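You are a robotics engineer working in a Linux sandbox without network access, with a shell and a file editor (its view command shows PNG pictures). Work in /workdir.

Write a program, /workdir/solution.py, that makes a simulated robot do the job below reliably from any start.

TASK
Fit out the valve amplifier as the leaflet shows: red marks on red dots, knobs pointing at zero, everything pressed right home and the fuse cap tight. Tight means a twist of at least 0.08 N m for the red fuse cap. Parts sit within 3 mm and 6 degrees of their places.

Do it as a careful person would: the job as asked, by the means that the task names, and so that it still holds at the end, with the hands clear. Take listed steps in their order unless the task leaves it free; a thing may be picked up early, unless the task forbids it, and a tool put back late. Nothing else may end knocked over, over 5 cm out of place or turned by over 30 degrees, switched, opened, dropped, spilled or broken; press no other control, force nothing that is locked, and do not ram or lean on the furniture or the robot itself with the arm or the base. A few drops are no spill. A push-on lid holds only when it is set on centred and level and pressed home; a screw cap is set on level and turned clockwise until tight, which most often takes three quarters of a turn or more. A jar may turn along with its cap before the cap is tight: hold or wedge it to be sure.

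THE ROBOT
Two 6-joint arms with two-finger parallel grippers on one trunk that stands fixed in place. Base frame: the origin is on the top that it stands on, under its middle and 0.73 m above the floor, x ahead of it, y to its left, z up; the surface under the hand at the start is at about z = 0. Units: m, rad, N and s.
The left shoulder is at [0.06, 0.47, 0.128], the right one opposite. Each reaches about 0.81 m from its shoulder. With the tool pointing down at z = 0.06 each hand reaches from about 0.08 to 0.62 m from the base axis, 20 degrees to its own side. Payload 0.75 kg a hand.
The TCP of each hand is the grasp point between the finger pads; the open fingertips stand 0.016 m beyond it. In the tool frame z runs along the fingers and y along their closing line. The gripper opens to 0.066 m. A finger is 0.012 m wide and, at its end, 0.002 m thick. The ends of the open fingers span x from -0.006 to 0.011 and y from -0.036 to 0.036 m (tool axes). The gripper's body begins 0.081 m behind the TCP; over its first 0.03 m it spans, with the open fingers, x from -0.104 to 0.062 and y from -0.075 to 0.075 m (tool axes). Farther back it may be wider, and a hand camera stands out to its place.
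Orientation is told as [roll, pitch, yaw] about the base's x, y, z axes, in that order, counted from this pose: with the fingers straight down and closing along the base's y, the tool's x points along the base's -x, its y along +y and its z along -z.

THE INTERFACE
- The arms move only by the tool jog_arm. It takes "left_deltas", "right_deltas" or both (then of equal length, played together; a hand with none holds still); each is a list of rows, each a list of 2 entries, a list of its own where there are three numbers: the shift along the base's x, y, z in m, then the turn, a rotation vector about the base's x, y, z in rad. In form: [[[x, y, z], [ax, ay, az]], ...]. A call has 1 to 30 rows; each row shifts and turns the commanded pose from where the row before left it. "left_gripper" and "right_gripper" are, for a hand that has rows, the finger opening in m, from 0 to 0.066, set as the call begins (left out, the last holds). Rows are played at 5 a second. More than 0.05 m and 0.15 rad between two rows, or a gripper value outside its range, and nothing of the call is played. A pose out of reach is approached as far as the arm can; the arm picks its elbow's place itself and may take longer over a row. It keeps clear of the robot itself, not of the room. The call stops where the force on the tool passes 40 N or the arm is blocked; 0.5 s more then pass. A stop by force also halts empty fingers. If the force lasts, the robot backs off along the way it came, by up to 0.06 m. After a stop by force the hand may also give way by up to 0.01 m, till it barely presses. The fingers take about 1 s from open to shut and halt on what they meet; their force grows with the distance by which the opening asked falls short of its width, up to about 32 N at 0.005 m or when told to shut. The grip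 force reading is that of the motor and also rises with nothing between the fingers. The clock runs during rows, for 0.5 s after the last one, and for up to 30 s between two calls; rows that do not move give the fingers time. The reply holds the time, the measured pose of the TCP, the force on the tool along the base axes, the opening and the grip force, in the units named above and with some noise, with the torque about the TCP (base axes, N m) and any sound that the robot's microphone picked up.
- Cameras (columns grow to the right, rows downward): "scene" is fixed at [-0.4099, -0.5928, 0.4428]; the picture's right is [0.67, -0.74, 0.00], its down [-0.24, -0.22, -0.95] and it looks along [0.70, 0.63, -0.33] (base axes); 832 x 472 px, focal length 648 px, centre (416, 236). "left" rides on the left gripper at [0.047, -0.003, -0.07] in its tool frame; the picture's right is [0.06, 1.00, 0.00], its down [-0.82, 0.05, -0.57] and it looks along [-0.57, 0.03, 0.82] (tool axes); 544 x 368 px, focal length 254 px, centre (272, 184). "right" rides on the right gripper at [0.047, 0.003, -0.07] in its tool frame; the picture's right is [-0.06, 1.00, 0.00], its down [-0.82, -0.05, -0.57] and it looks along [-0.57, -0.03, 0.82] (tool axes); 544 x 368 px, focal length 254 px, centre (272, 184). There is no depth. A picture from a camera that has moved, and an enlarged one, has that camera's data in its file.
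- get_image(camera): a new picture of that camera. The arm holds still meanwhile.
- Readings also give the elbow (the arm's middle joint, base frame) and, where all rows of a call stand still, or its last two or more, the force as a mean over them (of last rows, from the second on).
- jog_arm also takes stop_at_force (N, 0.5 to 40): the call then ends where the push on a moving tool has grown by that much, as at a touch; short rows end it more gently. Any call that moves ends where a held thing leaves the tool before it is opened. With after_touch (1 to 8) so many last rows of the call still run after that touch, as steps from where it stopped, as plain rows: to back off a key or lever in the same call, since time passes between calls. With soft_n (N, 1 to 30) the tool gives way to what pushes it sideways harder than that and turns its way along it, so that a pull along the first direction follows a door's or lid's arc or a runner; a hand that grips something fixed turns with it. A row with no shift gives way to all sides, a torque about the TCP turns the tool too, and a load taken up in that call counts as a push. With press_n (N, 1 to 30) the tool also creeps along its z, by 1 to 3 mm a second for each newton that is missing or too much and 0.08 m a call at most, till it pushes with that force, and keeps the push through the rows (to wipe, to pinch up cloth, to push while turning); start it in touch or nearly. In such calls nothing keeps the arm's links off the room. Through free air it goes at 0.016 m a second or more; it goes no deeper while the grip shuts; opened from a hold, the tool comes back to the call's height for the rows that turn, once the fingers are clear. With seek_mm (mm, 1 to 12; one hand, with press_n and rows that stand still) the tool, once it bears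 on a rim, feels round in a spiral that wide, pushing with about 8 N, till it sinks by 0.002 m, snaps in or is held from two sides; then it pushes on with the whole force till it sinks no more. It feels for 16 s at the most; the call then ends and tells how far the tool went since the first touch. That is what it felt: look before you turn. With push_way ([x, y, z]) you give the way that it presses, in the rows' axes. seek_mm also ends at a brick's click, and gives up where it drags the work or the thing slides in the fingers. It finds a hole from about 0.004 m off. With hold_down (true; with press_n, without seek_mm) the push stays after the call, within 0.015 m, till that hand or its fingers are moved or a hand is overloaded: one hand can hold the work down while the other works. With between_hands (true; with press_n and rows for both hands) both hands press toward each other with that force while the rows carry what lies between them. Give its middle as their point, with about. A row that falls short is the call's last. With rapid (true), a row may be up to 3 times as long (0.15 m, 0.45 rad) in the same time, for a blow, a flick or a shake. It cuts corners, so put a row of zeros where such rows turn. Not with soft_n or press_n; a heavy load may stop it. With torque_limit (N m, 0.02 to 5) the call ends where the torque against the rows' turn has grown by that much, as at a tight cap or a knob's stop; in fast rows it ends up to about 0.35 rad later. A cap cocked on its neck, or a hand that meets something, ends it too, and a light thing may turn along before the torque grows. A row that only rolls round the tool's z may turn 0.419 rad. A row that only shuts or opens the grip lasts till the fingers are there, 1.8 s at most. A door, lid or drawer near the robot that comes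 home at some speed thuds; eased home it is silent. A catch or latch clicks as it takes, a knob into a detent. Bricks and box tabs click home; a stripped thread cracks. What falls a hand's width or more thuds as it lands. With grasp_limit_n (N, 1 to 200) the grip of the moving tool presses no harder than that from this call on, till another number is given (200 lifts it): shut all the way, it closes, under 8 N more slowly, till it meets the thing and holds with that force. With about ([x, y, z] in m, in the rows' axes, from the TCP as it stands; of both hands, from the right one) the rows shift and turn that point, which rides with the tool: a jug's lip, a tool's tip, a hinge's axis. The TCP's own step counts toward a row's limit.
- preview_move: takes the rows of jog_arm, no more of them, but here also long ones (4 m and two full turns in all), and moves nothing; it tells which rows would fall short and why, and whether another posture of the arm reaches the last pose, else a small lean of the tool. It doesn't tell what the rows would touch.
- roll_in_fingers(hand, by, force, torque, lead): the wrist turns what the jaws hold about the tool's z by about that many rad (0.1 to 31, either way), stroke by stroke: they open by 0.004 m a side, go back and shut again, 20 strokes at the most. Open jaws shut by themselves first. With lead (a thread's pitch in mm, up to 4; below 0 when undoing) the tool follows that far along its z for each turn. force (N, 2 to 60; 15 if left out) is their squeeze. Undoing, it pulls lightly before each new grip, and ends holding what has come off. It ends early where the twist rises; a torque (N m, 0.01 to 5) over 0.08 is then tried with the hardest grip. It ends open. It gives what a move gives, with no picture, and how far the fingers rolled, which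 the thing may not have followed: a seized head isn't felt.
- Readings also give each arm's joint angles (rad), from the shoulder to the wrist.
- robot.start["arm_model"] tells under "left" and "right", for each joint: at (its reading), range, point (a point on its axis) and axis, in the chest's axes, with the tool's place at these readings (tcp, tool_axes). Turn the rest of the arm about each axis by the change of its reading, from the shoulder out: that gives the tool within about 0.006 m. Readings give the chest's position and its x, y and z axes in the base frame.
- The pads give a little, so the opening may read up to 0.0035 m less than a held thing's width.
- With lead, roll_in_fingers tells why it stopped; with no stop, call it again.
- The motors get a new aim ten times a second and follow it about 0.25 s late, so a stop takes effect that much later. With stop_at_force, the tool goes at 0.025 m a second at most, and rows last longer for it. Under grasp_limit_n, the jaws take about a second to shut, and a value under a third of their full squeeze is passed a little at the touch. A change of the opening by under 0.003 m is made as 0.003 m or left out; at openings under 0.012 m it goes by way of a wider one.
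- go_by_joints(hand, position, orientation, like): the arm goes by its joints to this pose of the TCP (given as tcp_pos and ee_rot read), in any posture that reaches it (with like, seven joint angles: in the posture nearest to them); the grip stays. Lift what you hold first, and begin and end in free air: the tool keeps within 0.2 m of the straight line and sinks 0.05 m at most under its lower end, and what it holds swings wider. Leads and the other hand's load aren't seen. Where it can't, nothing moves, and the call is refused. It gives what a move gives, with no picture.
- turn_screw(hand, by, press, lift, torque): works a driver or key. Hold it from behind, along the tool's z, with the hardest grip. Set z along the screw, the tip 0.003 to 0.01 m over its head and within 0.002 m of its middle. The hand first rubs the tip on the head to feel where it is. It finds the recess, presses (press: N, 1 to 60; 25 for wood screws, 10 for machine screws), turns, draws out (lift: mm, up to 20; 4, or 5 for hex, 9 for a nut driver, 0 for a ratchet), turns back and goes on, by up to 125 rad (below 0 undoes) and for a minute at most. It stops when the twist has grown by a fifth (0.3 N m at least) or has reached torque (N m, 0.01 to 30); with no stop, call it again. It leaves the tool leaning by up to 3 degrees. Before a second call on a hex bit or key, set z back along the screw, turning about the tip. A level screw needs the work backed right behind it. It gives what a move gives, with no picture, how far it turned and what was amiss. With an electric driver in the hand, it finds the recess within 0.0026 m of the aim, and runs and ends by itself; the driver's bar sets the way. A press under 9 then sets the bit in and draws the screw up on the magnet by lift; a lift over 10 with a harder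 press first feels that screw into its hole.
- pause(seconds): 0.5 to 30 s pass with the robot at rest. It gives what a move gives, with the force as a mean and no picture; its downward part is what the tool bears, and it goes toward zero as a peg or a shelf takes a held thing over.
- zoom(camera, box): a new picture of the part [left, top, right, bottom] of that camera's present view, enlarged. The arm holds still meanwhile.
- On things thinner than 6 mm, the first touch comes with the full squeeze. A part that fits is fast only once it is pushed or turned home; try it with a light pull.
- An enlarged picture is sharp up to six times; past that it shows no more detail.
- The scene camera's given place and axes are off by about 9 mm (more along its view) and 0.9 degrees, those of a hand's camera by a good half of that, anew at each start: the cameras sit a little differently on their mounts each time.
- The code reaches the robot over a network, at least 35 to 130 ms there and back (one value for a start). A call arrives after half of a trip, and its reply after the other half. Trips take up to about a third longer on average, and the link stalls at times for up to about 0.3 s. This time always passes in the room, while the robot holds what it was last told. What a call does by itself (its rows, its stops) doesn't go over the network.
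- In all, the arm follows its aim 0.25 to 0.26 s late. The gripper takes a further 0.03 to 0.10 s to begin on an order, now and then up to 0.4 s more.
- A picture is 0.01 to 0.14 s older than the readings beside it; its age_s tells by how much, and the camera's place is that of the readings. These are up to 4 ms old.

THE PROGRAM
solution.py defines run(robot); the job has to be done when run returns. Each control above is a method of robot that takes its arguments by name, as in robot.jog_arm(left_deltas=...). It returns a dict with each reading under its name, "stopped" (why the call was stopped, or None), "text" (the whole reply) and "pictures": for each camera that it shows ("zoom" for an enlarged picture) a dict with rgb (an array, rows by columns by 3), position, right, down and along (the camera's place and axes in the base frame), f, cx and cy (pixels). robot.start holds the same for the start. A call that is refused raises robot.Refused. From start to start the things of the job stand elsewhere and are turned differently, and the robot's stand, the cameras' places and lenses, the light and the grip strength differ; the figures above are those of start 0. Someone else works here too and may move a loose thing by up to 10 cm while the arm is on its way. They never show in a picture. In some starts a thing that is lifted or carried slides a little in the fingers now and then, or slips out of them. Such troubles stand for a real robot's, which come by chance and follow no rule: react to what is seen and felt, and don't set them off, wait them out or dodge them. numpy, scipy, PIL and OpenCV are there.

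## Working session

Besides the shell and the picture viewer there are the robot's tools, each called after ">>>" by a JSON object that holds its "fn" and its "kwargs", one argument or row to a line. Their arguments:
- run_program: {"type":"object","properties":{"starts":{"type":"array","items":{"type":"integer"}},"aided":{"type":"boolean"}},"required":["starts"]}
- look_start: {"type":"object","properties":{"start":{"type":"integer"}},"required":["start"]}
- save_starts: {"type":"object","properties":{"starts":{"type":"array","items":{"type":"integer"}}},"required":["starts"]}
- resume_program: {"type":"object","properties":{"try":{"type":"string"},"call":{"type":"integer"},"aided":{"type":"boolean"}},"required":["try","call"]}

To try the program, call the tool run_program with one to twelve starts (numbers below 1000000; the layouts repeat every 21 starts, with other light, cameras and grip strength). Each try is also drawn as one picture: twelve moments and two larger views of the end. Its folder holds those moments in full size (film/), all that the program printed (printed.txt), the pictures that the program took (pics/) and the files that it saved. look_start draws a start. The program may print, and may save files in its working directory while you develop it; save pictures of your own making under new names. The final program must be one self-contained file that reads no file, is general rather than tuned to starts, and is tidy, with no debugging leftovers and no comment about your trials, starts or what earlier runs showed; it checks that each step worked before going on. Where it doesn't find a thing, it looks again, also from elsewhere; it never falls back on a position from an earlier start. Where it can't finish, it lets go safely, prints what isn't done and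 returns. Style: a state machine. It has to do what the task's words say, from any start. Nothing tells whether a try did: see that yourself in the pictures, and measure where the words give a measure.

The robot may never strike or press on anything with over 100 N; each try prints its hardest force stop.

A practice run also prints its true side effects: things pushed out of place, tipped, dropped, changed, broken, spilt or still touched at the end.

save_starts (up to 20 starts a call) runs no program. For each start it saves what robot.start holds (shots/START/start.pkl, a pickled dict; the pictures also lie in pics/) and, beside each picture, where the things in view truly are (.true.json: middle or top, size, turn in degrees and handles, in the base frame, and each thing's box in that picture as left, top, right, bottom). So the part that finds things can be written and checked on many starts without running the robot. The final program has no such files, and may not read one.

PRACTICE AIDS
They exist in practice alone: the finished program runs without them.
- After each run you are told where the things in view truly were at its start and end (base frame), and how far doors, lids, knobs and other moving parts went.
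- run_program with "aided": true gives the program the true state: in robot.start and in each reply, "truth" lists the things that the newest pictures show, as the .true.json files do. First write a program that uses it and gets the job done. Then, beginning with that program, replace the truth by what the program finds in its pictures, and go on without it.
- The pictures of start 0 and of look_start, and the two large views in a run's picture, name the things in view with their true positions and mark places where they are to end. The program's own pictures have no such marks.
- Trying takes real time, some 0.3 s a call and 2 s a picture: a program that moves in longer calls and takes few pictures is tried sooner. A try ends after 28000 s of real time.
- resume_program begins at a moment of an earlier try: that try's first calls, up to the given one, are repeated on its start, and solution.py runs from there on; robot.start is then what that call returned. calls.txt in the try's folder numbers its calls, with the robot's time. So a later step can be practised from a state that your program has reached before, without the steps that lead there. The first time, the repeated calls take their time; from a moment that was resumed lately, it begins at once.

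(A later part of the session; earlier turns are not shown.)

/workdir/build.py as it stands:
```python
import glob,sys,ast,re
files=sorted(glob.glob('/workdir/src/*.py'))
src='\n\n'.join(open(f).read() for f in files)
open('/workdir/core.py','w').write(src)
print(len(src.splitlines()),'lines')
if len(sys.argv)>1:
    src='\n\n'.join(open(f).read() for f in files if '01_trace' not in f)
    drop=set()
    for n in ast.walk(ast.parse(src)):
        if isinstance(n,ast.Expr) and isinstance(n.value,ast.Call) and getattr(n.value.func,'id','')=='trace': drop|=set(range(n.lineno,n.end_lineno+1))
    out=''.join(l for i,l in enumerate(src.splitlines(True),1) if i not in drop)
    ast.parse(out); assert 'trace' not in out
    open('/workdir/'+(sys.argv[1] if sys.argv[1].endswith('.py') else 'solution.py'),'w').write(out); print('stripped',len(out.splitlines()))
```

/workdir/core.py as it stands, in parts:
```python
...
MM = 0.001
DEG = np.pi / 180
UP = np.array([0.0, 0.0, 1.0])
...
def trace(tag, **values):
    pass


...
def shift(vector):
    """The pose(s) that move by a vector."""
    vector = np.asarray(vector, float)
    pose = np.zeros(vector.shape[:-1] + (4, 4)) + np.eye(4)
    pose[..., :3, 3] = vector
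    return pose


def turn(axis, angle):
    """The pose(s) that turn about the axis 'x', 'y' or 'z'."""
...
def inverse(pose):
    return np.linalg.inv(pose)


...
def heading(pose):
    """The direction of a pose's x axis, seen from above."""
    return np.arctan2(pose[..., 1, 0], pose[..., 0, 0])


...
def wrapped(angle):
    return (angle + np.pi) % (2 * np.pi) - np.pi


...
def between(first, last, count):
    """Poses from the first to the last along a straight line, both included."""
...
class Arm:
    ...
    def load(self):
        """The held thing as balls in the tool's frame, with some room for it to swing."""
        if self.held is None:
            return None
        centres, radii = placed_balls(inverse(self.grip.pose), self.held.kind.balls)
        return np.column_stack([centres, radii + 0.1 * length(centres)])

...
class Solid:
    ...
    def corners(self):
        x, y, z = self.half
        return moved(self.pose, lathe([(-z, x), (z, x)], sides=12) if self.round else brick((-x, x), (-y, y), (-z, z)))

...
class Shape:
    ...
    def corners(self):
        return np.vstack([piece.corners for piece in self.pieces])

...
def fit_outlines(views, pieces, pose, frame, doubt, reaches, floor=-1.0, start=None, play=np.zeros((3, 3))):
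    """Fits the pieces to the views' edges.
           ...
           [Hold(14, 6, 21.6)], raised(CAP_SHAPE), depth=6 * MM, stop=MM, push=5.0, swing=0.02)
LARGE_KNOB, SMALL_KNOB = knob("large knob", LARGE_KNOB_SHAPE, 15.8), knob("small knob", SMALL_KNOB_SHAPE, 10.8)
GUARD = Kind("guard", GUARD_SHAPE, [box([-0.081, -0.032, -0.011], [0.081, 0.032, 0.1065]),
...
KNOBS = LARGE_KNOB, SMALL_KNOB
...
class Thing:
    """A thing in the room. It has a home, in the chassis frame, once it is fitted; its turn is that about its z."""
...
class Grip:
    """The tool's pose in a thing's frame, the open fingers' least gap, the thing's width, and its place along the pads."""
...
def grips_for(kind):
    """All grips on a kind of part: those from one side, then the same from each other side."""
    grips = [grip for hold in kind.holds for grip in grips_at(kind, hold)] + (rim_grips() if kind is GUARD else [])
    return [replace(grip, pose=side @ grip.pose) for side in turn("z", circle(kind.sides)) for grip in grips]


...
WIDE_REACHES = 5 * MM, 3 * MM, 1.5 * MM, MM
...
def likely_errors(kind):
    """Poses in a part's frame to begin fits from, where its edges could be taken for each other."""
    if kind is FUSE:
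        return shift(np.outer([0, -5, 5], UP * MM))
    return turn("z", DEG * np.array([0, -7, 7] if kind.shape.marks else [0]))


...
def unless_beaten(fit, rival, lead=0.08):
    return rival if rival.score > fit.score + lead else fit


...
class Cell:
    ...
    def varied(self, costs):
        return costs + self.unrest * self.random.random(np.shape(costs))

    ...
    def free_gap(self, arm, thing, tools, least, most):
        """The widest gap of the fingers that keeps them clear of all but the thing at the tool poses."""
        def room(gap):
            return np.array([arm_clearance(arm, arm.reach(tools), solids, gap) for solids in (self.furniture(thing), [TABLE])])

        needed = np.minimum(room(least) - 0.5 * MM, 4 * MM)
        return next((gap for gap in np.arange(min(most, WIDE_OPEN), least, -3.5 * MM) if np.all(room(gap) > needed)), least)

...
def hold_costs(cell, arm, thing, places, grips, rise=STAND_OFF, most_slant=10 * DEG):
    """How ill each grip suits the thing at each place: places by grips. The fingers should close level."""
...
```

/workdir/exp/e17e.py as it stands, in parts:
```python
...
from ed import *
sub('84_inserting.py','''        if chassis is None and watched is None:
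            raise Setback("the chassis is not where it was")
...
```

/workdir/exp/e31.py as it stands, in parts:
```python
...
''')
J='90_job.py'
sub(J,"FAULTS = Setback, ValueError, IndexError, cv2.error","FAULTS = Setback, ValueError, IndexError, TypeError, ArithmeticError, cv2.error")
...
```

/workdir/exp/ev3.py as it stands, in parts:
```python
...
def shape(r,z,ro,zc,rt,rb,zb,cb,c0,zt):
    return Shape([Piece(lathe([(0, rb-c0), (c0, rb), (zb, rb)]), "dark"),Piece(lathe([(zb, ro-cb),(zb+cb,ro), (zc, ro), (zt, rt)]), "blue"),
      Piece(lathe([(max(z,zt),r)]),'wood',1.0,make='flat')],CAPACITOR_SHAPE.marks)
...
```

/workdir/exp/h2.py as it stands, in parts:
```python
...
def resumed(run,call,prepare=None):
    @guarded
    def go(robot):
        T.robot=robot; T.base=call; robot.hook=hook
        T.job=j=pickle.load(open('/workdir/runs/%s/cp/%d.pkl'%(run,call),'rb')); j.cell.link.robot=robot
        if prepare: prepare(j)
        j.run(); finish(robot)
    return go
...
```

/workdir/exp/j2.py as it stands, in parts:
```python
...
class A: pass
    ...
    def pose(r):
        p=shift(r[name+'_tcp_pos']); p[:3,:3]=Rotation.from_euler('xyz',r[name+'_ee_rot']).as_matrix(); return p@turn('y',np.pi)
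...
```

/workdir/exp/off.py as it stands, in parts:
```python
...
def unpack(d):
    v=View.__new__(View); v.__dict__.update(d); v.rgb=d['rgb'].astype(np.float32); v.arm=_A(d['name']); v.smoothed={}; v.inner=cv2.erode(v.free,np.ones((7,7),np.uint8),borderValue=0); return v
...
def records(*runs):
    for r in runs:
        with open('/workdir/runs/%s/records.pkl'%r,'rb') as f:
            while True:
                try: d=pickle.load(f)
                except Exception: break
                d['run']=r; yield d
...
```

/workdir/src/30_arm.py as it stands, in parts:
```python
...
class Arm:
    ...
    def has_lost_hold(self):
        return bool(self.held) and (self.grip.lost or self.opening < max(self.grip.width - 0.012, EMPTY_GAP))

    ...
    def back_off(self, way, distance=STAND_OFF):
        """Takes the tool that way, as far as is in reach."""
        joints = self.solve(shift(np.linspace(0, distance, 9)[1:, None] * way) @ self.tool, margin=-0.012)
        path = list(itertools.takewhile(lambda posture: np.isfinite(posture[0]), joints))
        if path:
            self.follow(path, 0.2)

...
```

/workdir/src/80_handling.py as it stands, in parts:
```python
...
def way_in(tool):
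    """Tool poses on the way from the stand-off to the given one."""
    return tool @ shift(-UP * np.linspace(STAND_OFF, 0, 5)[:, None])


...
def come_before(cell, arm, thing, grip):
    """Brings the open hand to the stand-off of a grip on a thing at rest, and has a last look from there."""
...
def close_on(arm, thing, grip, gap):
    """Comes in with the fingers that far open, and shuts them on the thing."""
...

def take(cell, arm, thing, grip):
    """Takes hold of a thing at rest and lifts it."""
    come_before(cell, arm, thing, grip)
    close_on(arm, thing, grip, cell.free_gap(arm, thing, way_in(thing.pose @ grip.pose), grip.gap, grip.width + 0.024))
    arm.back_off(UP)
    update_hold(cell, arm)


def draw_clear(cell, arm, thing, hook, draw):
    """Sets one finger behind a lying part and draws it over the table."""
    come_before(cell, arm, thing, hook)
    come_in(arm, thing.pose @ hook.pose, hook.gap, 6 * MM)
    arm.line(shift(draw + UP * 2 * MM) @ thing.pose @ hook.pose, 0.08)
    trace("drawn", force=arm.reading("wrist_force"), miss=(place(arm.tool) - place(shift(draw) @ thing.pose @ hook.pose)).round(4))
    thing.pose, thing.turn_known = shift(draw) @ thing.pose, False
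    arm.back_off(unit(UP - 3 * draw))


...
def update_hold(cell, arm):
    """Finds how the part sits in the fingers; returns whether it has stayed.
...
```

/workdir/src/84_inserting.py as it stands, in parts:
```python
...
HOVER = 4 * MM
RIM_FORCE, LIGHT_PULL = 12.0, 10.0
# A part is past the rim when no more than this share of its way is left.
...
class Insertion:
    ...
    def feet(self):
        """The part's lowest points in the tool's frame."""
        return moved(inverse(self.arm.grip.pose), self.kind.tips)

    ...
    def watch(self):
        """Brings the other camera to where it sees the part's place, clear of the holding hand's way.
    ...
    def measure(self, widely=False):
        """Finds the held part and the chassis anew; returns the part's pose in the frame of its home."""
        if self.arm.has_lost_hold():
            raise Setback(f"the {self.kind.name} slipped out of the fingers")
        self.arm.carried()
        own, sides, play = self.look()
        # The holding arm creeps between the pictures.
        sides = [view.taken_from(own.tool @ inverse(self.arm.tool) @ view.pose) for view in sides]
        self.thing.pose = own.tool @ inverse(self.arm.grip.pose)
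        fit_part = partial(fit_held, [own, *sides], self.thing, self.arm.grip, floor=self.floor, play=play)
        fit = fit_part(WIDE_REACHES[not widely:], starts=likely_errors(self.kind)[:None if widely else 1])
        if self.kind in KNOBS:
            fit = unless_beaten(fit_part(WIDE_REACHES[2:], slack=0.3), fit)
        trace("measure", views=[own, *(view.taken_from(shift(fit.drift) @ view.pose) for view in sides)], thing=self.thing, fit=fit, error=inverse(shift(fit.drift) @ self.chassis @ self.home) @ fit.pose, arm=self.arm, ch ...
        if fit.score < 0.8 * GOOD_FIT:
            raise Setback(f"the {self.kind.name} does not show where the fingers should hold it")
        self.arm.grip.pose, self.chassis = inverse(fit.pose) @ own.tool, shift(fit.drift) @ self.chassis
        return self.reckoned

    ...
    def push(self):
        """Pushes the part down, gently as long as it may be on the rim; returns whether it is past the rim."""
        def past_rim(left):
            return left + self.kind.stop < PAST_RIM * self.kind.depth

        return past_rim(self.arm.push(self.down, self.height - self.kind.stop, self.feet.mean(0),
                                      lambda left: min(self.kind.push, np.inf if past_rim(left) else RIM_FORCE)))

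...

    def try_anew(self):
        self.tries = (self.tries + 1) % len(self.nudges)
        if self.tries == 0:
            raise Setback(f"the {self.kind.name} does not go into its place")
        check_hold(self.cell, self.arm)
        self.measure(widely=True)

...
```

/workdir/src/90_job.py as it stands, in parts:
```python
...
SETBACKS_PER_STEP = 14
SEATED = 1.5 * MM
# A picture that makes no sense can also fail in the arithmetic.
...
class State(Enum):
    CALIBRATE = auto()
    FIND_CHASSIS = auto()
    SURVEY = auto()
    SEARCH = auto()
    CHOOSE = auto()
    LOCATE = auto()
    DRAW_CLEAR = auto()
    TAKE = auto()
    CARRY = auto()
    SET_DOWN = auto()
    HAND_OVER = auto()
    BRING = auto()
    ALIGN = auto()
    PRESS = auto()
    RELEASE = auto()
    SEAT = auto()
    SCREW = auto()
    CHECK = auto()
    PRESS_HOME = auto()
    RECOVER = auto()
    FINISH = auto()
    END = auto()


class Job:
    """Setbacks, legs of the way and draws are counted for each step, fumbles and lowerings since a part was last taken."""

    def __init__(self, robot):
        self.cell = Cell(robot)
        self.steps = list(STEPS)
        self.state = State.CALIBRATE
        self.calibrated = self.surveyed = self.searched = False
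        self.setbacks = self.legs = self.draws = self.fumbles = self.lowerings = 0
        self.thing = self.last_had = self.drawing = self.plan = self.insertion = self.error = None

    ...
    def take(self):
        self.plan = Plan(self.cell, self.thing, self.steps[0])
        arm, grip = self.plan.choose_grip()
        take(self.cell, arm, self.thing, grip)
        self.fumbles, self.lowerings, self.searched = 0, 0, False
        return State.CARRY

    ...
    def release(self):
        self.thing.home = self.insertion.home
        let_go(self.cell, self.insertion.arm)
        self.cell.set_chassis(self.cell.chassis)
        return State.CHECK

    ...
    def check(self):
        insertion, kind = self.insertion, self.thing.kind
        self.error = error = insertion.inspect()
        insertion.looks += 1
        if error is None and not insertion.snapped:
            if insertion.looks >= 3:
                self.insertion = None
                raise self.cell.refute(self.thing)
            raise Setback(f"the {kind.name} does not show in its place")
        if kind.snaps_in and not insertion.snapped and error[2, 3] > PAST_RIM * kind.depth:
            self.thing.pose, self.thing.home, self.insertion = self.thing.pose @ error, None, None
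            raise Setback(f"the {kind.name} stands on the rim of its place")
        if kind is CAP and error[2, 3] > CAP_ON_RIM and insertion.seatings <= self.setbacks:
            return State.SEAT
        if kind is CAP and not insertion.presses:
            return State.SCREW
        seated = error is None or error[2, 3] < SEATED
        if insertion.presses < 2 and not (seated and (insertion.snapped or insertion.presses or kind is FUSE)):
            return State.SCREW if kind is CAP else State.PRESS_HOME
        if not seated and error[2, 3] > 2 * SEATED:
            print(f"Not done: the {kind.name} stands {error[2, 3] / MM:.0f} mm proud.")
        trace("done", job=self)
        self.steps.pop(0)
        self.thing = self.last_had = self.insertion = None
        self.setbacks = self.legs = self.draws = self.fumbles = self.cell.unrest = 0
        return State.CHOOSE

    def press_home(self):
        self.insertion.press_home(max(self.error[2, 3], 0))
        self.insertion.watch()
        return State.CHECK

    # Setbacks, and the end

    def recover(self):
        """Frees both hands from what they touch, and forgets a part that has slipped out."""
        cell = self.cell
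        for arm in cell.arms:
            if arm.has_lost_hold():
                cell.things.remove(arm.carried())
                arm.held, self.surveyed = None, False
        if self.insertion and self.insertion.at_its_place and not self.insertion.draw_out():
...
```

```bash
cd /workdir; sed -n 215,330p src/80_handling.py; grep -n "def back_off" -A18 src/30_arm.py; grep -n "snaps" src/30_arm.py | head; grep -n "def set_chassis" -A12 src/70_cell.py;  grep -n "def fitted\|def loose\|def furniture\|def free_gap" -A9 src/70_cell.py; grep -n "def unless_beaten" -A6 src/*.py; grep -n "WIDE_REACHES =" src/*.py
```

```text
    """
    thing = arm.carried()
    if arm.has_lost_hold():
        raise Setback(f"the {thing.kind.name} slipped out of the fingers")
    view = close_look(arm, thing, 0.01)
    kept = fit_held([view], thing, arm.grip, (2.5 * MM, 1.5 * MM, MM), slack=0.1)
    slid = fit_held([view], thing, arm.grip, WIDE_REACHES)
    trace("slid", score=slid.score, kept=kept.score)
    fit = unless_beaten(kept, slid)
    tool, expected = arm.tool, thing.pose
    if fit.score < PLAIN_FIT:
        views = [arm.look()]
        rival = rival_hold(views, thing, arm.grip, fit)
        if rival is not fit or fit.score < GOOD_FIT:
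            with suppress(NoWay):
                views.append(look_from_aside(cell, arm))
                from_both = rival_hold(views, Thing(thing.kind, expected), arm.grip, fit)
                rival = from_both if from_both.score > GOOD_FIT else rival
        fit = rival
    trace("held", view=view, thing=thing, fit=fit, arm=arm)
    if fit.score < GOOD_FIT:
        return True
    arm.grip.pose = inverse(fit.pose) @ tool
    corners = thing.kind.shape.corners
    return length(moved(fit.pose, corners) - moved(expected, corners)).max() < 8 * MM


def check_hold(cell, arm):
    if not update_hold(cell, arm):
        raise Slid(f"the {arm.held.kind.name} has slid in the fingers")


def let_go(cell, arm):
    """Opens the fingers and draws them back."""
    thing, arm.held = arm.carried(), None
    arm.set_gap(cell.free_gap(arm, thing, arm.tool[None], arm.grip.gap, arm.grip.width + 0.02))
    arm.back_off(-arm.tool[:3, 2])


def correct_for_block(cell, arm, rest):
    """The rest in the valve block as the hand that holds a part over it sees it."""
    block, = cell.loose(VALVE_BLOCK)
    parts = [body for thing in cell.things if thing.kind in PLUG_INS for body in thing.bodies]
    view = close_look(arm, block, 0.01).without(parts)
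    fit = fit_resting([view], block, WIDE_REACHES[:3], 4 * MM)
    trace("block", view=view, thing=block, fit=fit)
    if fit.amount.sum() < 0.12:
        return rest
    if fit.score < GOOD_FIT:
        raise Missing(VALVE_BLOCK)
    change, block.pose = flattened(fit.pose) @ inverse(flattened(block.pose)), fit.pose
    return change @ rest


def set_down(cell, arm, rest):
    """Sets the held part down in a resting pose; one that stops on the rim of a block's hole feels for it."""
    thing = arm.held
    in_block = thing.kind in PLUG_INS and upright(rest) and np.isclose(rest[2, 3], BLOCK_TOP)
    spare = 5 * MM if in_block else 9 * MM
    rest = rest @ shift(-PINS_MIDDLE * in_block)
    cell.park(cell.other(arm))
    cell.go(arm, arm.reach(shift(UP * STAND_OFF) @ rest @ arm.grip.pose))
    check_hold(cell, arm)
    if in_block:
        rest = correct_for_block(cell, arm, rest)
    feet = moved(inverse(arm.grip.pose), thing.kind.tips if upright(rest) else [thing.kind.shape.middle])
    above = shift(UP * (in_block * thing.kind.depth + spare)) @ rest @ arm.grip.pose
    arm.line(above, 0.15)
    arm.settle(above, -UP, feet)
    trace("above rest", arm=arm, thing=thing, rest=rest)

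    def lower():
        distance = arm.carried().pose[2, 3] - rest[2, 3] + spare
        return arm.push(-UP, distance, feet.mean(0), lambda _: 4.0) - spare

    height = lower()
    if in_block and height > spare:
        arm.seek(-UP, 5)
        height = lower() if update_hold(cell, arm) else np.inf
    if height > spare or in_block and height < 0.7 * MM - spare:
        arm.back_off(UP)
        raise Missing(VALVE_BLOCK) if in_block else Setback(f"the {thing.kind.name} met something on its way down")
    let_go(cell, arm)
    thing.pose = shift(np.append(place(thing.pose)[:2] - place(rest)[:2], 0)) @ rest
209:    def back_off(self, way, distance=STAND_OFF):
210-        """Takes the tool that way, as far as is in reach."""
211-        joints = self.solve(shift(np.linspace(0, distance, 9)[1:, None] * way) @ self.tool, margin=-0.012)
212-        path = list(itertools.takewhile(lambda posture: np.isfinite(posture[0]), joints))
213-        if path:
214-            self.follow(path, 0.2)
215-
216-    def rates(self, joints, way):
217-        """How fast the joints turn (rad/m) while the tool goes that way."""
218-        return np.linalg.solve(jacobian(self.side, joints, place(tool_pose(self.side, joints))), [*way, 0, 0, 0])
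219-
220-    def lead_along(self, joints, way):
221-        """The lead that keeps the joints going while the tool goes that way."""
222-        return STICKING * np.clip(self.rates(joints, way) / 0.3, -1, 1)
223-
224-    def settle(self, target, onward, points=((0, 0, 0),), tolerance=0.7 * MM, tries=4):
225-        """Brings points of the tool's frame to where the target pose puts them.
226-
227-        Each try backs off a little and comes in again the way that the tool is to go on, so the
29:        self.snaps = 0
38:        self.snaps += ("snap" in str(reply.get("heard"))) - ("pop" in str(reply.get("heard")))
247:        the way alone, till something snaps home or the force has grown by limit(distance left).
251:        aim, force, felt, snaps = self.aim_for(self.joints, self.lead), 0.0, [], self.link.snaps
266:                if self.link.snaps > snaps or felt[-1] > most or force > limit(left) + 6:
50:    def set_chassis(self, pose):
51-        self.chassis = flattened(pose)
52-        for thing in self.fitted:
53-            thing.pose = self.chassis @ thing.home
54-
55-    # Free space
56-
57-    def furniture(self, but=None):
58-        """The solids that stand on the table."""
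59-        held = [arm.held for arm in self.arms]
60-        solids = [solid for thing in self.things if thing is not but and thing not in held for solid in thing.solids]
61-        if self.chassis is not None:
62-            solids += [solid.at(self.chassis) for solid in CHASSIS_SOLIDS]
34:    def fitted(self):
35-        return [thing for thing in self.things if thing.home is not None]
36-
37-    @property
38-    def in_hand(self):
39-        return [arm.carried() for arm in self.arms if arm.held]
40-
41:    def loose(self, kind):
42-        return [thing for thing in self.things if thing.kind is kind and thing.home is None]
43-
44-    def refute(self, thing):
45-        """Forgets a thing that is not where it was; returns the setback that this is."""
46-        self.things.remove(thing)
47-        self.refuted.append(thing)
48-        return Missing(thing.kind)
49-
50-    def set_chassis(self, pose):
--
57:    def furniture(self, but=None):
58-        """The solids that stand on the table."""
59-        held = [arm.held for arm in self.arms]
60-        solids = [solid for thing in self.things if thing is not but and thing not in held for solid in thing.solids]
61-        if self.chassis is not None:
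62-            solids += [solid.at(self.chassis) for solid in CHASSIS_SOLIDS]
63-        return [*solids, *ROBOT_BODY, *WORK_LIMITS, *self.clutter]
64-
65-    def solids(self, arm):
66-        other = self.other(arm)
--
74:    def free_gap(self, arm, thing, tools, least, most):
75-        """The widest gap of the fingers that keeps them clear of all but the thing at the tool poses."""
76-        def room(gap):
77-            return np.array([arm_clearance(arm, arm.reach(tools), solids, gap) for solids in (self.furniture(thing), [TABLE])])
78-
79-        needed = np.minimum(room(least) - 0.5 * MM, 4 * MM)
80-        return next((gap for gap in np.arange(min(most, WIDE_OPEN), least, -3.5 * MM) if np.all(room(gap) > needed)), least)
81-
82-    def go(self, arm, goal, gap=None, more=()):
83-        """Takes the arm through free space to the goal joints."""
src/62_examining.py:90:def unless_beaten(fit, rival, lead=0.08):
src/62_examining.py-91-    return rival if rival.score > fit.score + lead else fit
src/62_examining.py-92-
src/62_examining.py-93-
src/62_examining.py-94-def fit_held(views, thing, grip, reaches, slack=1.0, starts=(np.eye(4),), **options):
src/62_examining.py-95-    """Fits a part that the fingers hold; it can slide and swing between the pads, and roll a little."""
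src/62_examining.py-96-    roll = 0.15 * slack if thing.kind.shape.marks else 0.015
src/62_examining.py:6:WIDE_REACHES = 5 * MM, 3 * MM, 1.5 * MM, MM
```

```bash
cd /workdir; sed -n 60,113p exp/h2.py | cut -c1-260; cat exp/off.py | head -50; sed -n 1,92p src/62_examining.py | grep -n "def " 
```

```text
        pieces=th.kind.shape.pieces if len(f.support)==len(th.kind.shape.pieces) else th.kind.shape.body
        ns=[shot(v,tag,[(pieces,f.pose)],'%s %.2f'%(th.kind.name,f.score),chassis=k.get('chassis')) for v in views]
        arm=k.get('arm')
        keep(tag=tag,n=ns,views=[pack(v) for v in views],kind=th.kind.name,prior=th.pose,pose=f.pose,score=f.score,grip=arm and arm.grip and vars(arm.grip).copy(),chassis=k.get('chassis'))
        extra=''
        if 'error' in k:
            extra=' marks %s ERR %s %s'%(T.marks[-2:],n6(k['error']@shift(UP*th.kind.shape.corners[:,2].min()*(tag=='measure'))),true_rel(th.kind,T.job.insertion.home))
        if tag=='mark': i=len(th.kind.shape.body); extra=' mark %.2f %.0f'%(f.support[i],f.amount[i]*1000)
        if tag=='swung': extra=' (stayed %.2f)'%k['stayed']
        if tag=='held': extra=' (slid %.2f kept %.2f)'%T.slid
        P(now(),tag,ns,th.kind.name,'%.2f'%f.score,'d',n6(inverse(th.pose)@f.pose),extra)
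    elif tag=='seek':
        a=k['arm']
        if k['before']: T.tool=a.tool
        else: P(now(),'SEEK moved',((place(a.tool)-place(T.tool))*1000).round(1),np.degrees(rotation_vector(a.tool@inverse(T.tool))).round(1))
    elif tag=='slid': T.slid=(k['score'],k['kept'])
    elif tag=='marks': T.marks=T.marks[-1:]+[k['count']]
    elif tag=='push':
        a=k['arm']; P('   push F%.0f left %.1f'%(k['force'],k['left']*1000),(k['miss']*1000).round(1),a.reading('wrist_force'),k['reply']['stopped'] or '',k['reply'].get('heard') or '')
    elif tag=='grip':
        g=k['grip']; z=g.pose[:3,2]; P(now(),'grip',k['arm'].name,'cost %.2f h%.0f w%.0f tilt %.0f eye'%(k['cost'],place(g.pose,UP*g.back)[2]*1000,g.width*1000,np.degrees(np.arccos(-z[2]))),(place(g.pose@k['arm'].mount)*1000).round())
    elif tag=='closed':
        a=k['arm']; P(now(),'closed %.1f gap %.0f F %.1f miss'%(a.opening*1000,k['gap']*1000,a.reading('finger_force')),n6(inverse(k['target'])@a.tool))
    elif tag=='above rest':
        a=k['arm']; P(now(),tag,n6(inverse(k['rest'])@a.carried().pose))
    elif tag=='state':
    elif tag=='setback':
        e=k['setback']; tb=traceback.extract_tb(e.__traceback__)
        P(now(),'SETBACK',k['job'].state.name,type(e).__name__,e,'|',' '.join('%s:%d'%(f.name,f.lineno) for f in tb[1:]))
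    elif tag=='done':
        j=k['job']; P(now(),'DONE',j.thing.kind.name,'legs',j.legs+1,'snapped',j.insertion.snapped,'presses',j.insertion.presses,'tries',j.insertion.tries,true_rel(j.thing.kind,j.thing.home))
    elif tag=='chassis':
        c=T.robot.truth.get('amplifier chassis'); P(now(),tag,k['arm'].name,k['count'],None if k['chassis'] is None else n6(k['chassis']),c and (c[0]['centre'],c[0]['yaw']))
    elif tag=='identify': P('   identify',[q.name for q in k['kinds']],np.sort(k['scores'],1)[:,::-1][:,:4].round(2).tolist())
    elif tag=='survey':
        c=k['cell']; ns=[shot(v,tag,[(t.kind.shape.body,t.pose) for t in c.things]) for v in k['views']]
        keep(tag=tag,n=ns,views=[pack(v) for v in k['views']],chassis=c.chassis,things=[(t.kind.name,t.pose,t.home) for t in c.things]); o=[]
        for th in c.things:
            tr=[np.array(t['centre']) for t in T.seen.get(TRUE[th.kind.name],[])]
            if th.home is None: o.append('%s %s'%(th.kind.name,'%.0f'%(min(length(th.middle-x) for x in tr)*1000) if tr else (th.middle*1000).round()))
        P(now(),tag,ns[0],ns[-1],'; '.join(o),'clutter',len(c.clutter))
    else: P(now(),tag,' '.join('%s=%s'%(a,round(float(b),3) if isinstance(b,(float,np.floating)) else b) for a,b in k.items()))
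core.trace=trace
core.print=lambda *a: P(now(),'PRINT',*a) if a[0].startswith(('Not','All')) else None
def finish(robot):
    robot.get_image(camera='scene')
    a=T.job.cell.arms
    for arm in a: arm.look()
    P(now(),'END cpu %.0f rss %.0f'%(time.process_time(),resource.getrusage(0).ru_maxrss/1024))
    for s in STEPS: P('   FINAL',s.kind.name,true_rel(s.kind,s.home))
@guarded
def full(robot):
    T.robot=robot; robot.hook=hook; hook('start',{},robot.start); T.job=Job(robot); T.job.run(); finish(robot)
import sys; sys.path[:0]=['/workdir','/workdir/exp']
from core import *
import pickle, time, json, glob
from PIL import Image
np.set_printoptions(precision=2,suppress=True,linewidth=200)
class FakeRobot:
    def __init__(s,start): s.start=start
def arms_for(start):
    link=Link(FakeRobot(start)); return link,{n:Arm(link,n) for n in SIDES}
def save(name,im): Image.fromarray(np.clip(im,0,255).astype(np.uint8)).save('/workdir/v/'+name)
def sheet(name,ims,cols,scale=1.0):
    ims=[cv2.resize(np.clip(i,0,255).astype(np.uint8),None,fx=scale,fy=scale,interpolation=cv2.INTER_AREA if scale<1 else cv2.INTER_CUBIC) for i in ims]
    h=max(i.shape[0] for i in ims); w=max(i.shape[1] for i in ims); rows=-(-len(ims)//cols)
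    o=np.zeros((rows*h,cols*w,3),np.uint8)
    for k,i in enumerate(ims): o[k//cols*h:k//cols*h+i.shape[0],k%cols*w:k%cols*w+i.shape[1]]=i
    save(name,o)
def dots(im,px,col=(255,0,255),r=1):
    for p in np.reshape(px,(-1,2)):
        if np.abs(p).max()<5000: cv2.circle(im,(int(p[0]*16),int(p[1]*16)),int(r*16),col,-1 if r<=1.5 else 1,cv2.LINE_AA,4)
def text(im,t,y=14,col=(255,255,0)): cv2.putText(im,str(t),(3,y),cv2.FONT_HERSHEY_SIMPLEX,0.5,col,1,cv2.LINE_AA)
def u8(v): return np.ascontiguousarray(np.clip(v.rgb,0,255).astype(np.uint8))
class _A:
    def __init__(s,n): s.name=n; s.side=SIDES[n]
def unpack(d):
    v=View.__new__(View); v.__dict__.update(d); v.rgb=d['rgb'].astype(np.float32); v.arm=_A(d['name']); v.smoothed={}; v.inner=cv2.erode(v.free,np.ones((7,7),np.uint8),borderValue=0); return v
def load(path): return [unpack(d) for d in pickle.load(open(path,'rb'))]
def rect(v,T,xr,yr,ppm=6,gamma=0.7,gridstep=5):
    """plane z=0 of pose T, mm ranges; x right, y up"""
    xs=np.arange(xr[0]*ppm,xr[1]*ppm)/ppm; ys=np.arange(yr[1]*ppm,yr[0]*ppm,-1)/ppm
    im=sample(v.rgb,v.project(moved(T,plane(xs*MM,ys*MM,0.0))),cv2.INTER_CUBIC)
    im=np.ascontiguousarray(np.clip(255*(np.clip(im,0,255)/255)**gamma*1.1,0,255).astype(np.uint8)); o=im.copy()
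    for x in range(-300,300,gridstep):
        if xr[0]<x<xr[1]:
            c=int((x-xr[0])*ppm); cv2.line(o,(c,0),(c,im.shape[0]),(0,255,255) if x%(2*gridstep)==0 else (0,120,160),1)
            if x%(2*gridstep)==0: cv2.putText(im,str(x),(c+1,10),0,0.35,(255,255,0),1,cv2.LINE_AA); cv2.putText(o,str(x),(c+1,10),0,0.35,(255,255,0),1,cv2.LINE_AA)
        if yr[0]<x<yr[1]:
            c=int((yr[1]-x)*ppm); cv2.line(o,(0,c),(im.shape[1],c),(0,255,255) if x%(2*gridstep)==0 else (0,120,160),1)
            if x%(2*gridstep)==0: cv2.putText(im,str(x),(1,c-1),0,0.35,(255,255,0),1,cv2.LINE_AA); cv2.putText(o,str(x),(1,c-1),0,0.35,(255,255,0),1,cv2.LINE_AA)
    return cv2.addWeighted(im,0.7,o,0.3,0)

COL={'dark':(0,255,0),'bright':(0,200,255),'red':(255,255,0),'blue':(255,255,0),'wood':(0,80,255),'cream':(255,0,255),'any':(255,0,255)}
def overlay(v,pieces,pose,floor=-1,im=None,gamma=0.75):
    if im is None: im=np.ascontiguousarray((255*(v.rgb/255)**gamma).astype(np.uint8))
    L=outline(v,pieces,pose,1.5*MM,floor=floor)
    for p,o in zip(L.pixels,L.owners): dots(im,p,COL[pieces[o].look],0.7)
    return im
def records(*runs):
    for r in runs:
        with open('/workdir/runs/%s/records.pkl'%r,'rb') as f:
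            while True:
11:def floor_under(thing):
17:def fit_resting(views, thing, reaches, slack=0.01, marks=False):
31:def find_near(views, kind, point, radius, stances=None, cell=2 * MM, tries=4):
45:def fit_in_block(view, fuse):
53:def find_holder(view, expected, radius):
62:def mark_shown(view, fit, shape):
71:def pivot(thing, grip):
79:def likely_errors(kind):
86:def best_fit(fits):
90:def unless_beaten(fit, rival, lead=0.08):
```

```bash
cd /workdir; sed -n 60,92p src/62_examining.py; sed -n 50,60p exp/off.py; cat > exp/kr1.py <<'E'
from off import *
import core; core.trace=lambda *a,**k:None
import builtins; print=builtins.print
K={'small knob':SMALL_KNOB,'large knob':LARGE_KNOB}
def hd(a,b): return np.degrees(heading(inverse(a)@b))
runs=[os.path.basename(p) for p in sorted(glob.glob('/workdir/runs/046_*'))] if (os:=__import__('os')) else 0
for run in runs[:8]:
    recs=[r for r in records(run) if r.get('tag')=='measure' and r['kind']=='small knob']
    r=recs[-1]; kind=K[r['kind']]; views=[v if isinstance(v,View) else unpack(v) for v in r['views']]
    tool=r['prior']@r['grip']['pose']; o=[]
    for d in (0,4,-6,10):
        th=Thing(kind,r['pose']@turn('z',d*DEG)); g=Grip(**{**r['grip'],'pose':inverse(th.pose)@tool})
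        for it in range(2):
            fp=partial(fit_held,views,th,g,floor=0.05)
            wide=fp(WIDE_REACHES,starts=likely_errors(kind)); near=fp(WIDE_REACHES[2:],slack=0.3)
            f=unless_beaten(near,wide)
            o.append('%s%+.1f/%.2f %+.1f/%.2f'%('| %d: '%d if it==0 else '> ',hd(r['pose'],near.pose),near.score,hd(r['pose'],wide.pose),wide.score))
            th=Thing(kind,f.pose); g=replace(g,pose=inverse(f.pose)@tool)
    print(run,len(views),' '.join(o))
E
cd exp; timeout 500 python3 kr1.py 2>&1 | cut -c1-260
```

```text
def mark_shown(view, fit, shape):
    """Whether the fit found the mark that tells a part's turn: by its edges, or as redder than beside it."""
    index = len(shape.body)
    line = shape.marks[0].corners.mean(0) + np.outer(np.linspace(-4, 4, 9), UP * MM)
    colours = sample(view.logs(0.7), view.project(moved(fit.pose @ turn("z", np.array([0, -0.35, 0.35])), line)))
    on, *beside = np.median(colours[..., 0] - colours[..., 1], 1)
    return fit.amount[index] > 0.012 and (fit.support[index] > 0.5 or on - min(beside) > 0.3)


def pivot(thing, grip):
    """The frame between the pads that hold a part: y across them and z along the part."""
    frame = thing.pose @ grip.pose @ shift(UP * grip.back)
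    frame[:3, 0] = unit(np.cross(frame[:3, 1], thing.pose[:3, 2] - 1e-3 * frame[:3, 2]))
    frame[:3, 2] = np.cross(frame[:3, 0], frame[:3, 1])
    return frame


def likely_errors(kind):
    """Poses in a part's frame to begin fits from, where its edges could be taken for each other."""
    if kind is FUSE:
        return shift(np.outer([0, -5, 5], UP * MM))
    return turn("z", DEG * np.array([0, -7, 7] if kind.shape.marks else [0]))


def best_fit(fits):
    return max(fits, key=lambda fit: fit.score)


def unless_beaten(fit, rival, lead=0.08):
    return rival if rival.score > fit.score + lead else fit

            while True:
                try: d=pickle.load(f)
                except Exception: break
                d['run']=r; yield d
KIND={k.name:k for k in (SMALL_VALVE,LARGE_VALVE,CAPACITOR,FUSE,CAP,LARGE_KNOB,SMALL_KNOB,GUARD,VALVE_BLOCK,FUSE_BLOCK,LEAFLET)}
def n6(pose): x=numbers(pose); return np.r_[x[:3]*1000,np.degrees(x[3:])].round(1)
def crop(v,im,pts,pad=0.25,size=360):
    p=v.project(pts); lo,hi=p.min(0),p.max(0); c=(lo+hi)/2; h=(hi-lo).max()*(0.5+pad); s=size/(2*h)
    M=np.float32([[s,0,size/2-s*c[0]],[0,s,size/2-s*c[1]]]); return cv2.warpAffine(im,M,(size,size),flags=cv2.INTER_CUBIC),M
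def closeup(v,shape,pose,floor=-1,size=360,label='',pieces=None,gamma=0.7):
    im,M=crop(v,(255*(v.rgb/255)**gamma).astype(np.uint8),moved(pose,shape.corners),0.12,size); pieces=pieces or shape.pieces
046_start1000 2 | 0: +0.0/0.64 -0.0/0.64 > -0.1/0.64 -0.0/0.64 | 4: +0.2/0.64 -0.0/0.64 > -0.0/0.64 -0.1/0.64 | -6: -0.5/0.64 -0.1/0.64 > -0.1/0.64 -0.1/0.64 | 10: +0.9/0.62 +0.0/0.64 > +0.0/0.64 -0.1/0.64
046_start1001 2 | 0: +0.0/0.65 -0.0/0.66 > +0.0/0.65 -0.0/0.66 | 4: +0.2/0.65 -0.0/0.66 > +0.0/0.66 -0.0/0.66 | -6: -0.3/0.65 -0.1/0.66 > -0.0/0.65 -0.0/0.66 | 10: +0.4/0.65 +0.0/0.65 > +0.0/0.66 -0.0/0.66
046_start1006 2 | 0: +0.0/0.59 +0.1/0.59 > +0.0/0.59 +0.1/0.60 | 4: +0.3/0.60 +0.1/0.59 > +0.1/0.59 +0.1/0.60 | -6: -0.5/0.59 -0.1/0.59 > -0.0/0.59 +0.0/0.59 | 10: +0.8/0.59 +0.1/0.60 > +0.1/0.59 +0.1/0.60
046_start1012 2 | 0: +0.1/0.66 +0.1/0.66 > +0.1/0.65 +0.0/0.66 | 4: +0.7/0.65 +0.0/0.65 > +0.2/0.65 +0.0/0.66 | -6: -0.8/0.65 -0.2/0.65 > -0.3/0.64 +0.0/0.65 | 10: +1.6/0.65 -0.1/0.64 > +0.4/0.66 +0.1/0.66
046_start1013 2 | 0: -0.0/0.63 -0.0/0.63 > -0.0/0.63 -0.0/0.63 | 4: +0.4/0.63 +0.0/0.63 > +0.1/0.63 -0.0/0.63 | -6: -0.7/0.64 -0.1/0.63 > -0.1/0.63 -0.1/0.64 | 10: +1.0/0.61 +0.1/0.63 > +0.1/0.63 -0.0/0.63
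046_start1014 2 | 0: -0.0/0.56 +0.0/0.58 > -0.1/0.57 +0.0/0.58 | 4: +0.4/0.56 +0.1/0.57 > +0.1/0.57 +0.0/0.58 | -6: -0.6/0.58 -0.1/0.58 > -0.1/0.57 -0.1/0.58 | 10: +1.2/0.54 +0.1/0.57 > +0.2/0.56 +0.0/0.58
046_start1015 2 | 0: +0.1/0.63 +0.1/0.63 > +0.1/0.62 +0.1/0.63 | 4: +1.0/0.63 +0.2/0.63 > +0.3/0.63 +0.2/0.63 | -6: -1.4/0.64 -0.1/0.63 > -0.2/0.64 +0.1/0.62 | 10: +2.4/0.61 +0.4/0.63 > +0.7/0.63 +0.2/0.63
046_start1016 2 | 0: +0.6/0.52 +1.8/0.51 > +1.3/0.51 +1.9/0.51 | 4: +3.1/0.51 +2.3/0.51 > +2.8/0.51 +2.4/0.51 | -6: -2.3/0.49 +0.6/0.52 > -0.8/0.51 +1.0/0.52 | 10: +6.7/0.50 +3.9/0.53 > +5.7/0.52 +2.5/0.52
```

```bash
cd /workdir; ls runs/*/records.pkl | wc -l; cat > exp/kr2.py <<'E'
from off import *
import core,os; core.trace=lambda *a,**k:None
import builtins; print=builtins.print
K={'small knob':(SMALL_KNOB,'small cream knob'),'large knob':(LARGE_KNOB,'large cream knob')}
out=[]
for p in sorted(glob.glob('/workdir/runs/0[34]*/records.pkl')):
    run=p.split('/')[-2]
    if run<'037' or run>'046z': continue
    for r in records(run):
        if r.get('tag') in('measure','inspect') and r['kind'] in K and r['chassis'] is not None:
            tr=r['truth']; n=K[r['kind']][1]
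            if n in tr and 'amplifier chassis' in tr:
                r['true']=np.degrees(wrapped(np.radians(tr[n][0]['yaw']-tr['amplifier chassis'][0]['yaw']))); r['truth']=None; r['truez']=tr[n][0]['centre'][2]; out.append(r)
print(len(out)); 
for i in range(0,len(out),100): pickle.dump(out[i:i+100],open('/tmp/knob%d.pkl'%(i//100),'wb'))
E
cd exp; timeout 550 python3 kr2.py; ls -la /tmp/knob*; free -m
```

```text
130
319
-rw-r--r-- 1 agent agent 160383746 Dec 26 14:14 /tmp/knob0.pkl
-rw-r--r-- 1 agent agent 160383750 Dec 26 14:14 /tmp/knob1.pkl
-rw-r--r-- 1 agent agent 160384001 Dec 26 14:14 /tmp/knob2.pkl
-rw-r--r-- 1 agent agent  30473095 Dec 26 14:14 /tmp/knob3.pkl
               total        used        free      shared  buff/cache   available
Mem:            3984         494         688          13        3097        3489
Swap:              0           0           0
```

```bash
cd /workdir; cat > exp/kr3.py <<'E'
from off import *
import core,os; core.trace=lambda *a,**k:None
import builtins; print=builtins.print
K={'small knob':SMALL_KNOB,'large knob':LARGE_KNOB}
def hd(r,p): return np.degrees(heading(inverse(r['chassis'])@p))
rows=[]
for i in range(4):
  for r in pickle.load(open('/tmp/knob%d.pkl'%i,'rb')):
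    kind=K[r['kind']]; views=[v if isinstance(v,View) else unpack(v) for v in r['views']]
    if r['truez']>0.085: continue
    p=r['pose']; res=[hd(r,p)]
    for vs in (views[:1],views[1:]):
        if not vs: res+= [np.nan,0]; continue
        f=fit_outlines(vs,kind.shape.marks[:1],p,p@shift([0,-(kind.shape.marks[0].corners[:,1].min()*-0.5),0.019]),[0.7*MM,0.2*MM,0.1*MM,1e-3,1e-3,0.2],(1.2*MM,0.8*MM,0.6*MM))
        res+=[hd(r,f.pose),f.score]
    rows.append((r['run'],r['n'],r['tag'],r['kind'],r['true'],*res))
pickle.dump(rows,open('/tmp/kr3.pkl','wb'))
for tag in('measure','inspect'):
  for k in K:
    a=np.array([x[4:] for x in rows if x[2]==tag and x[3]==k]); e=a[:,[1,2,4]]-a[:,:1]
    print(tag,k,len(a),'mean',np.nanmean(e,0),'sd',np.nanstd(e,0),'max',np.nanmax(np.abs(e),0),'scores',a[:,[3,5]].mean(0))
for x in rows:
    if abs(x[5]-x[4])>2 or abs(x[6]-x[4])>2: print(x[:4],np.round(x[4:],2))
E
cd exp; timeout 550 python3 kr3.py 2>&1 | cut -c1-200 | head -70
```

```text
measure small knob 69 mean [ 0.04 -0.05 -0.01] sd [1.25 0.68 1.21] max [4.73 2.25 4.73] scores [0.89 0.36]
measure large knob 62 mean [-0.28  0.   -0.28] sd [1.11 0.57 1.09] max [3.22 1.54 3.22] scores [0.91 0.4 ]
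inspect small knob 47 mean [ 0.08  0.09 -0.09] sd [0.61 0.48 1.4 ] max [1.41 1.42 2.92] scores [0.89 0.92]
inspect large knob 47 mean [-0.03 -0.03  0.36] sd [0.52 0.47 0.9 ] max [0.96 1.07 2.04] scores [0.91 0.92]
('037_start100', [174, 175], 'measure', 'small knob') [ 1.   -1.27  0.49  0.89  0.03  0.84]
('037_start103', [162, 163], 'measure', 'large knob') [ 2.   -0.25  0.86  0.94  1.22  0.78]
('037_start97', [169, 170], 'measure', 'large knob') [-2.    0.28 -1.62  0.89 -1.66  0.86]
('037_start99', [229, 230], 'measure', 'small knob') [ 2.   -0.17  2.35  0.75 -0.17  0.  ]
('040_start120', [214, 215], 'measure', 'small knob') [5.   1.42 4.46 0.82 1.42 0.  ]
('040_start120', [216, 217], 'measure', 'small knob') [ 4.   -0.73  1.75  0.91 -0.73  0.  ]
('043_start129', [144, 145], 'measure', 'large knob') [ 2.   -0.99  0.46  0.85 -0.99  0.  ]
('043_start129', [146, 147], 'measure', 'large knob') [ 3.   -0.22  1.46  0.85 -0.22  0.  ]
('043_start141', [171, 172], 'measure', 'small knob') [-2.    0.74 -1.46  0.89  0.74  0.  ]
('046_start1000', [151, 152], 'measure', 'large knob') [15.   12.32 15.06  0.86 14.97  0.9 ]
('046_start1001', [143, 144], 'measure', 'large knob') [ 2.   -0.06  1.28  0.91 -0.06  0.  ]
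('046_start1018', [173, 174], 'measure', 'small knob') [-2.    0.    0.06  0.87  0.    0.  ]
```

```bash
cd /workdir; python3 - <<'E'
import sys; sys.path.insert(0,'/workdir/exp'); from ed import *
sub('62_examining.py','def pivot(thing, grip):','''def turned_by_pointer(view, shape, pose):
    """A knob's pose, turned as its pointer runs in the view; that tells the turn better than where the pointer lies."""
    pointer = shape.marks[0]
    fit = fit_outlines([view], [pointer], pose, pose @ shift(pointer.corners.mean(0)),
                       [0.7 * MM, 0.2 * MM, 0.1 * MM, 0.001, 0.001, 0.2], (1.2 * MM, 0.8 * MM, 0.6 * MM))
    return pose @ turn("z", heading(inverse(pose) @ fit.pose)) if fit.score > 0.6 else pose


def pivot(thing, grip):''')
sub('84_inserting.py','''slack=0.3), fit)
''','''slack=0.3), fit)
            fit.pose = turned_by_pointer(own, self.kind.shape, fit.pose)
''')
sub('84_inserting.py','RIM_FORCE, LIGHT_PULL = 12.0, 10.0','RIM_FORCE, LIGHT_PULL, FIRM_PULL = 12.0, 10.0, 24.0')
sub('84_inserting.py','''    def try_anew(self):''','''    def pull_off(self, error):
        """Takes hold of the knob that sits with that error, and pulls; returns whether it has come off its shaft."""
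        cell, arm, thing = self.cell, self.arm, self.thing
        thing.pose, grips = self.chassis @ self.home @ error, grips_for(self.kind)
        take_hold(cell, arm, thing, grips[cell.varied(hold_costs(cell, arm, thing, thing.pose[None], grips)[0]).argmin()])
        left = arm.push(-self.down, self.kind.depth + HOVER, self.feet.mean(0), lambda _: FIRM_PULL)
        return left < HOVER and not self.snapped and not arm.has_lost_hold()

    def try_anew(self):''')
between('80_handling.py','def take(cell, arm, thing, grip):','def draw_clear','''def take_hold(cell, arm, thing, grip):
    come_before(cell, arm, thing, grip)
    close_on(arm, thing, grip, cell.free_gap(arm, thing, way_in(thing.pose @ grip.pose), grip.gap, grip.width + 0.024))


def lift(cell, arm):
    arm.back_off(UP)
    update_hold(cell, arm)


''')
sub('90_job.py','''        take(self.cell, arm, self.thing, grip)
''','''        take_hold(self.cell, arm, self.thing, grip)
        lift(self.cell, arm)
''')
sub('90_job.py','SEATED = 1.5 * MM','SEATED, ASKEW = 1.5 * MM, 4 * DEG')
sub('90_job.py','''    PRESS_HOME = auto()
''','''    PRESS_HOME = auto()
    PULL_OFF = auto()
''')
sub('90_job.py','"""Setbacks, legs of the way and draws are counted for each step, fumbles and lowerings since a part was last taken."""','"""Setbacks, legs of the way, draws and pulls are counted for each step, fumbles and lowerings since a part was taken."""')
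sub('90_job.py','self.setbacks = self.legs = self.draws = self.fumbles = self.lowerings = 0','self.setbacks = self.legs = self.draws = self.pulls = self.fumbles = self.lowerings = 0')
sub('90_job.py','self.setbacks = self.legs = self.draws = self.fumbles = self.cell.unrest = 0','self.setbacks = self.legs = self.draws = self.pulls = self.fumbles = self.cell.unrest = 0')
sub('90_job.py','''        seated = error is None or error[2, 3] < SEATED
''','''        twist = abs(heading(error)) if kind in KNOBS and error is not None else 0.0
        if twist > ASKEW and self.pulls < 2:
            return State.PULL_OFF
        seated = error is None or error[2, 3] < SEATED
''')
sub('90_job.py','''        trace("done", job=self)
''','''        if twist > 1.5 * ASKEW:
            print(f"Not done: the {kind.name} points {twist / DEG:.0f} degrees off zero.")
        trace("done", job=self)
''')
sub('90_job.py','''    # Setbacks, and the end
''','''    def pull_off(self):
        self.pulls += 1
        if not self.insertion.pull_off(self.error):
            self.release()
            self.insertion.watch()
            return State.CHECK
        self.thing.home = self.insertion = None
        lift(self.cell, self.cell.holder)
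        return State.CARRY

    # Setbacks, and the end
''')
E
grep -n "lift\b" src/*.py | cut -c1-150; grep -n "[^_]take(" src/*.py; python3 build.py; sed -n 11,30p src/62_examining.py; grep -n "def has_lost_hold" -A8 src/30_arm.py; grep -n "def perched" -A4 src/*.py
```

```text
src/74_planning.py:19:    The hand has to be able to come and go along its fingers, and to lift the thing by the rise.
src/80_handling.py:164:def lift(cell, arm):
src/90_job.py:153:        lift(self.cell, arm)
src/90_job.py:259:        lift(self.cell, self.cell.holder)
src/90_job.py:149:    def take(self):
3309 lines
def floor_under(thing):
    """The height below which a thing that stands in a block is hidden."""
    in_block = upright(thing.pose) and thing.pose[2, 3] > 2.5 * MM and not thing.perched
    return thing.kind.stances[0].floor if in_block else -1.0


def fit_resting(views, thing, reaches, slack=0.01, marks=False):
    """Fits a thing that rests as before, up to about the slack from where it was."""
    shape = thing.kind.shape
    if upright(thing.pose):
        frame, rise, tumble = on_table(*thing.middle[:2], heading(thing.pose), thing.middle[2]), 1.2 * MM, (0.01, 0.01)
    else:
        frame = on_table(*thing.middle[:2], np.arctan2(thing.pose[1, 2], thing.pose[0, 2]), thing.middle[2])
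        rise, tip = (slack, 8 * slack) if thing.perched else (1.2 * MM, 0.015)
        tumble = (0.15 if marks else 0.005, tip)
    spin = 0.2 if marks or not upright(thing.pose) or len(thing.kind.stances[0].turns) > 1 else 1e-4
    return fit_outlines(views, shape.pieces if marks else shape.body, thing.pose, frame,
                        [slack, slack, rise, *tumble, spin], reaches, floor_under(thing))


98:    def has_lost_hold(self):
99-        return bool(self.held) and (self.grip.lost or self.opening < max(self.grip.width - 0.012, EMPTY_GAP))
100-
101-    # Reach
102-
103-    def solve(self, tools, margin=0.0):
104-        """The joints for tool pose(s), NaN where out of reach or within the margin of a limit."""
105-        joints = solve_joints(self.side, tools)
106-        return np.where(self.leeway(joints)[..., None] >= margin, joints, np.nan)
src/58_things.py:159:    def perched(self):
src/58_things.py-160-        """Whether it rests higher than it would on the table or in its block."""
src/58_things.py-161-        usual = [place(rest.pose, self.kind.shape.middle)[2] for rest in self.kind.stances
src/58_things.py-162-                 if upright(rest.pose) == upright(self.pose)]
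src/58_things.py-163-        return bool(self.kind.perches and self.middle[2] > max(usual, default=0) + 6 * MM)
```

```bash
cd /workdir; python3 - <<'E'
import sys; sys.path.insert(0,'/workdir/exp'); from ed import *
sub('84_inserting.py','''[0]).argmin()])
        left =''','''[0]).argmin()])
        thing.home = None
        left =''')
sub('90_job.py','''        self.thing.home = self.insertion = None
        lift(''','''        self.insertion = None
        lift(''')
E
python3 build.py; cat > solution.py <<'E'
import sys; sys.path[:0]=['/workdir','/workdir/exp']
import h2
from core import *
def prep(j):
    j.steps=j.steps[:1]; j.pulls=0; j.insertion.nudges=turn('z',DEG*np.array([7]*6))
def run(robot): h2.resumed('046_start1017',736,prep)(robot)
E
```

```text
3310 lines
```

>>> {"fn": "resume_program", "kwargs": {
  "try": "046_start1017",
  "call": 736,
  "aided": true
}}

```text
start 1017: the program ran to its end; ended at 1192 s after 82 calls; force stops 0; side effects: none; picture: runs/052_start1017/film.png
truly, at the start (base frame, m): amplifier chassis middle [0.37, 0.034, 0.048], turned -87.0 degrees; ceramic fuse middle [0.237, -0.165, 0.021], turned -62.0 degrees; small valve middle [0.269, 0.352, 0.015], turned -79.0 degrees; small valve middle [0.272, 0.237, 0.05], turned -120.0 degrees; large valve middle [0.338, 0.237, 0.059], turned -105.0 degrees; blue can capacitor middle [0.425, 0.285, 0.017], turned 170.0 degrees; red fuse cap middle [0.237, -0.225, 0.011], turned 70.0 degrees; large cream knob middle [0.142, 0.205, 0.01], turned -71.0 degrees; small cream knob middle [0.215, -0.041, 0.01], turned 37.0 degrees; valve guard middle [0.386, -0.278, 0.032], turned 91.0 degrees; beech valve block middle [0.305, 0.27, 0.011], turned -90.0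 degrees; beech fuse block middle [0.237, -0.165, 0.008], turned -62.0 degrees; leaflet middle [0.578, 0.041, 0.133], turned -87.0 degrees; green dotted key middle [0.365, -0.398, 0.009], turned -89.0 degrees
truly, at the end (base frame, m): amplifier chassis middle [0.37, 0.034, 0.048], turned -87.0 degrees; small valve middle [0.393, 0.091, 0.08], turned -86.0 degrees; small valve middle [0.39, 0.139, 0.08], turned -88.0 degrees; large valve middle [0.396, 0.039, 0.089], turned -87.0 degrees; blue can capacitor middle [0.411, -0.02, 0.074], turned -87.0 degrees; red fuse cap middle [0.334, -0.08, 0.064], turned -18.0 degrees; large cream knob middle [0.32, 0.112, 0.06], turned -87.0 degrees; small cream knob middle [0.323, 0.042, 0.06], turned -87.0 degrees; valve guard middle [0.386, -0.278, 0.032], turned 91.0 degrees; black key middle [0.22, -0.445, 0.015], turned -89.0 degrees; black key middle [0.22, -0.5, 0.015], turned -92.0 degrees; purple dotted key middle [0.365, -0.452, 0.009], turned -90.0 degrees; green dotted key middle [0.365, -0.398, 0.009], turned -89.0 degrees; orange dotted key middle [0.365, -0.506, 0.009], turned -91.0 degrees; blue dotted key middle [0.365, -0.56, 0.009], turned -89.0 degrees; beech valve block middle [0.305, 0.271, 0.011], turned -90.0 degrees
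```

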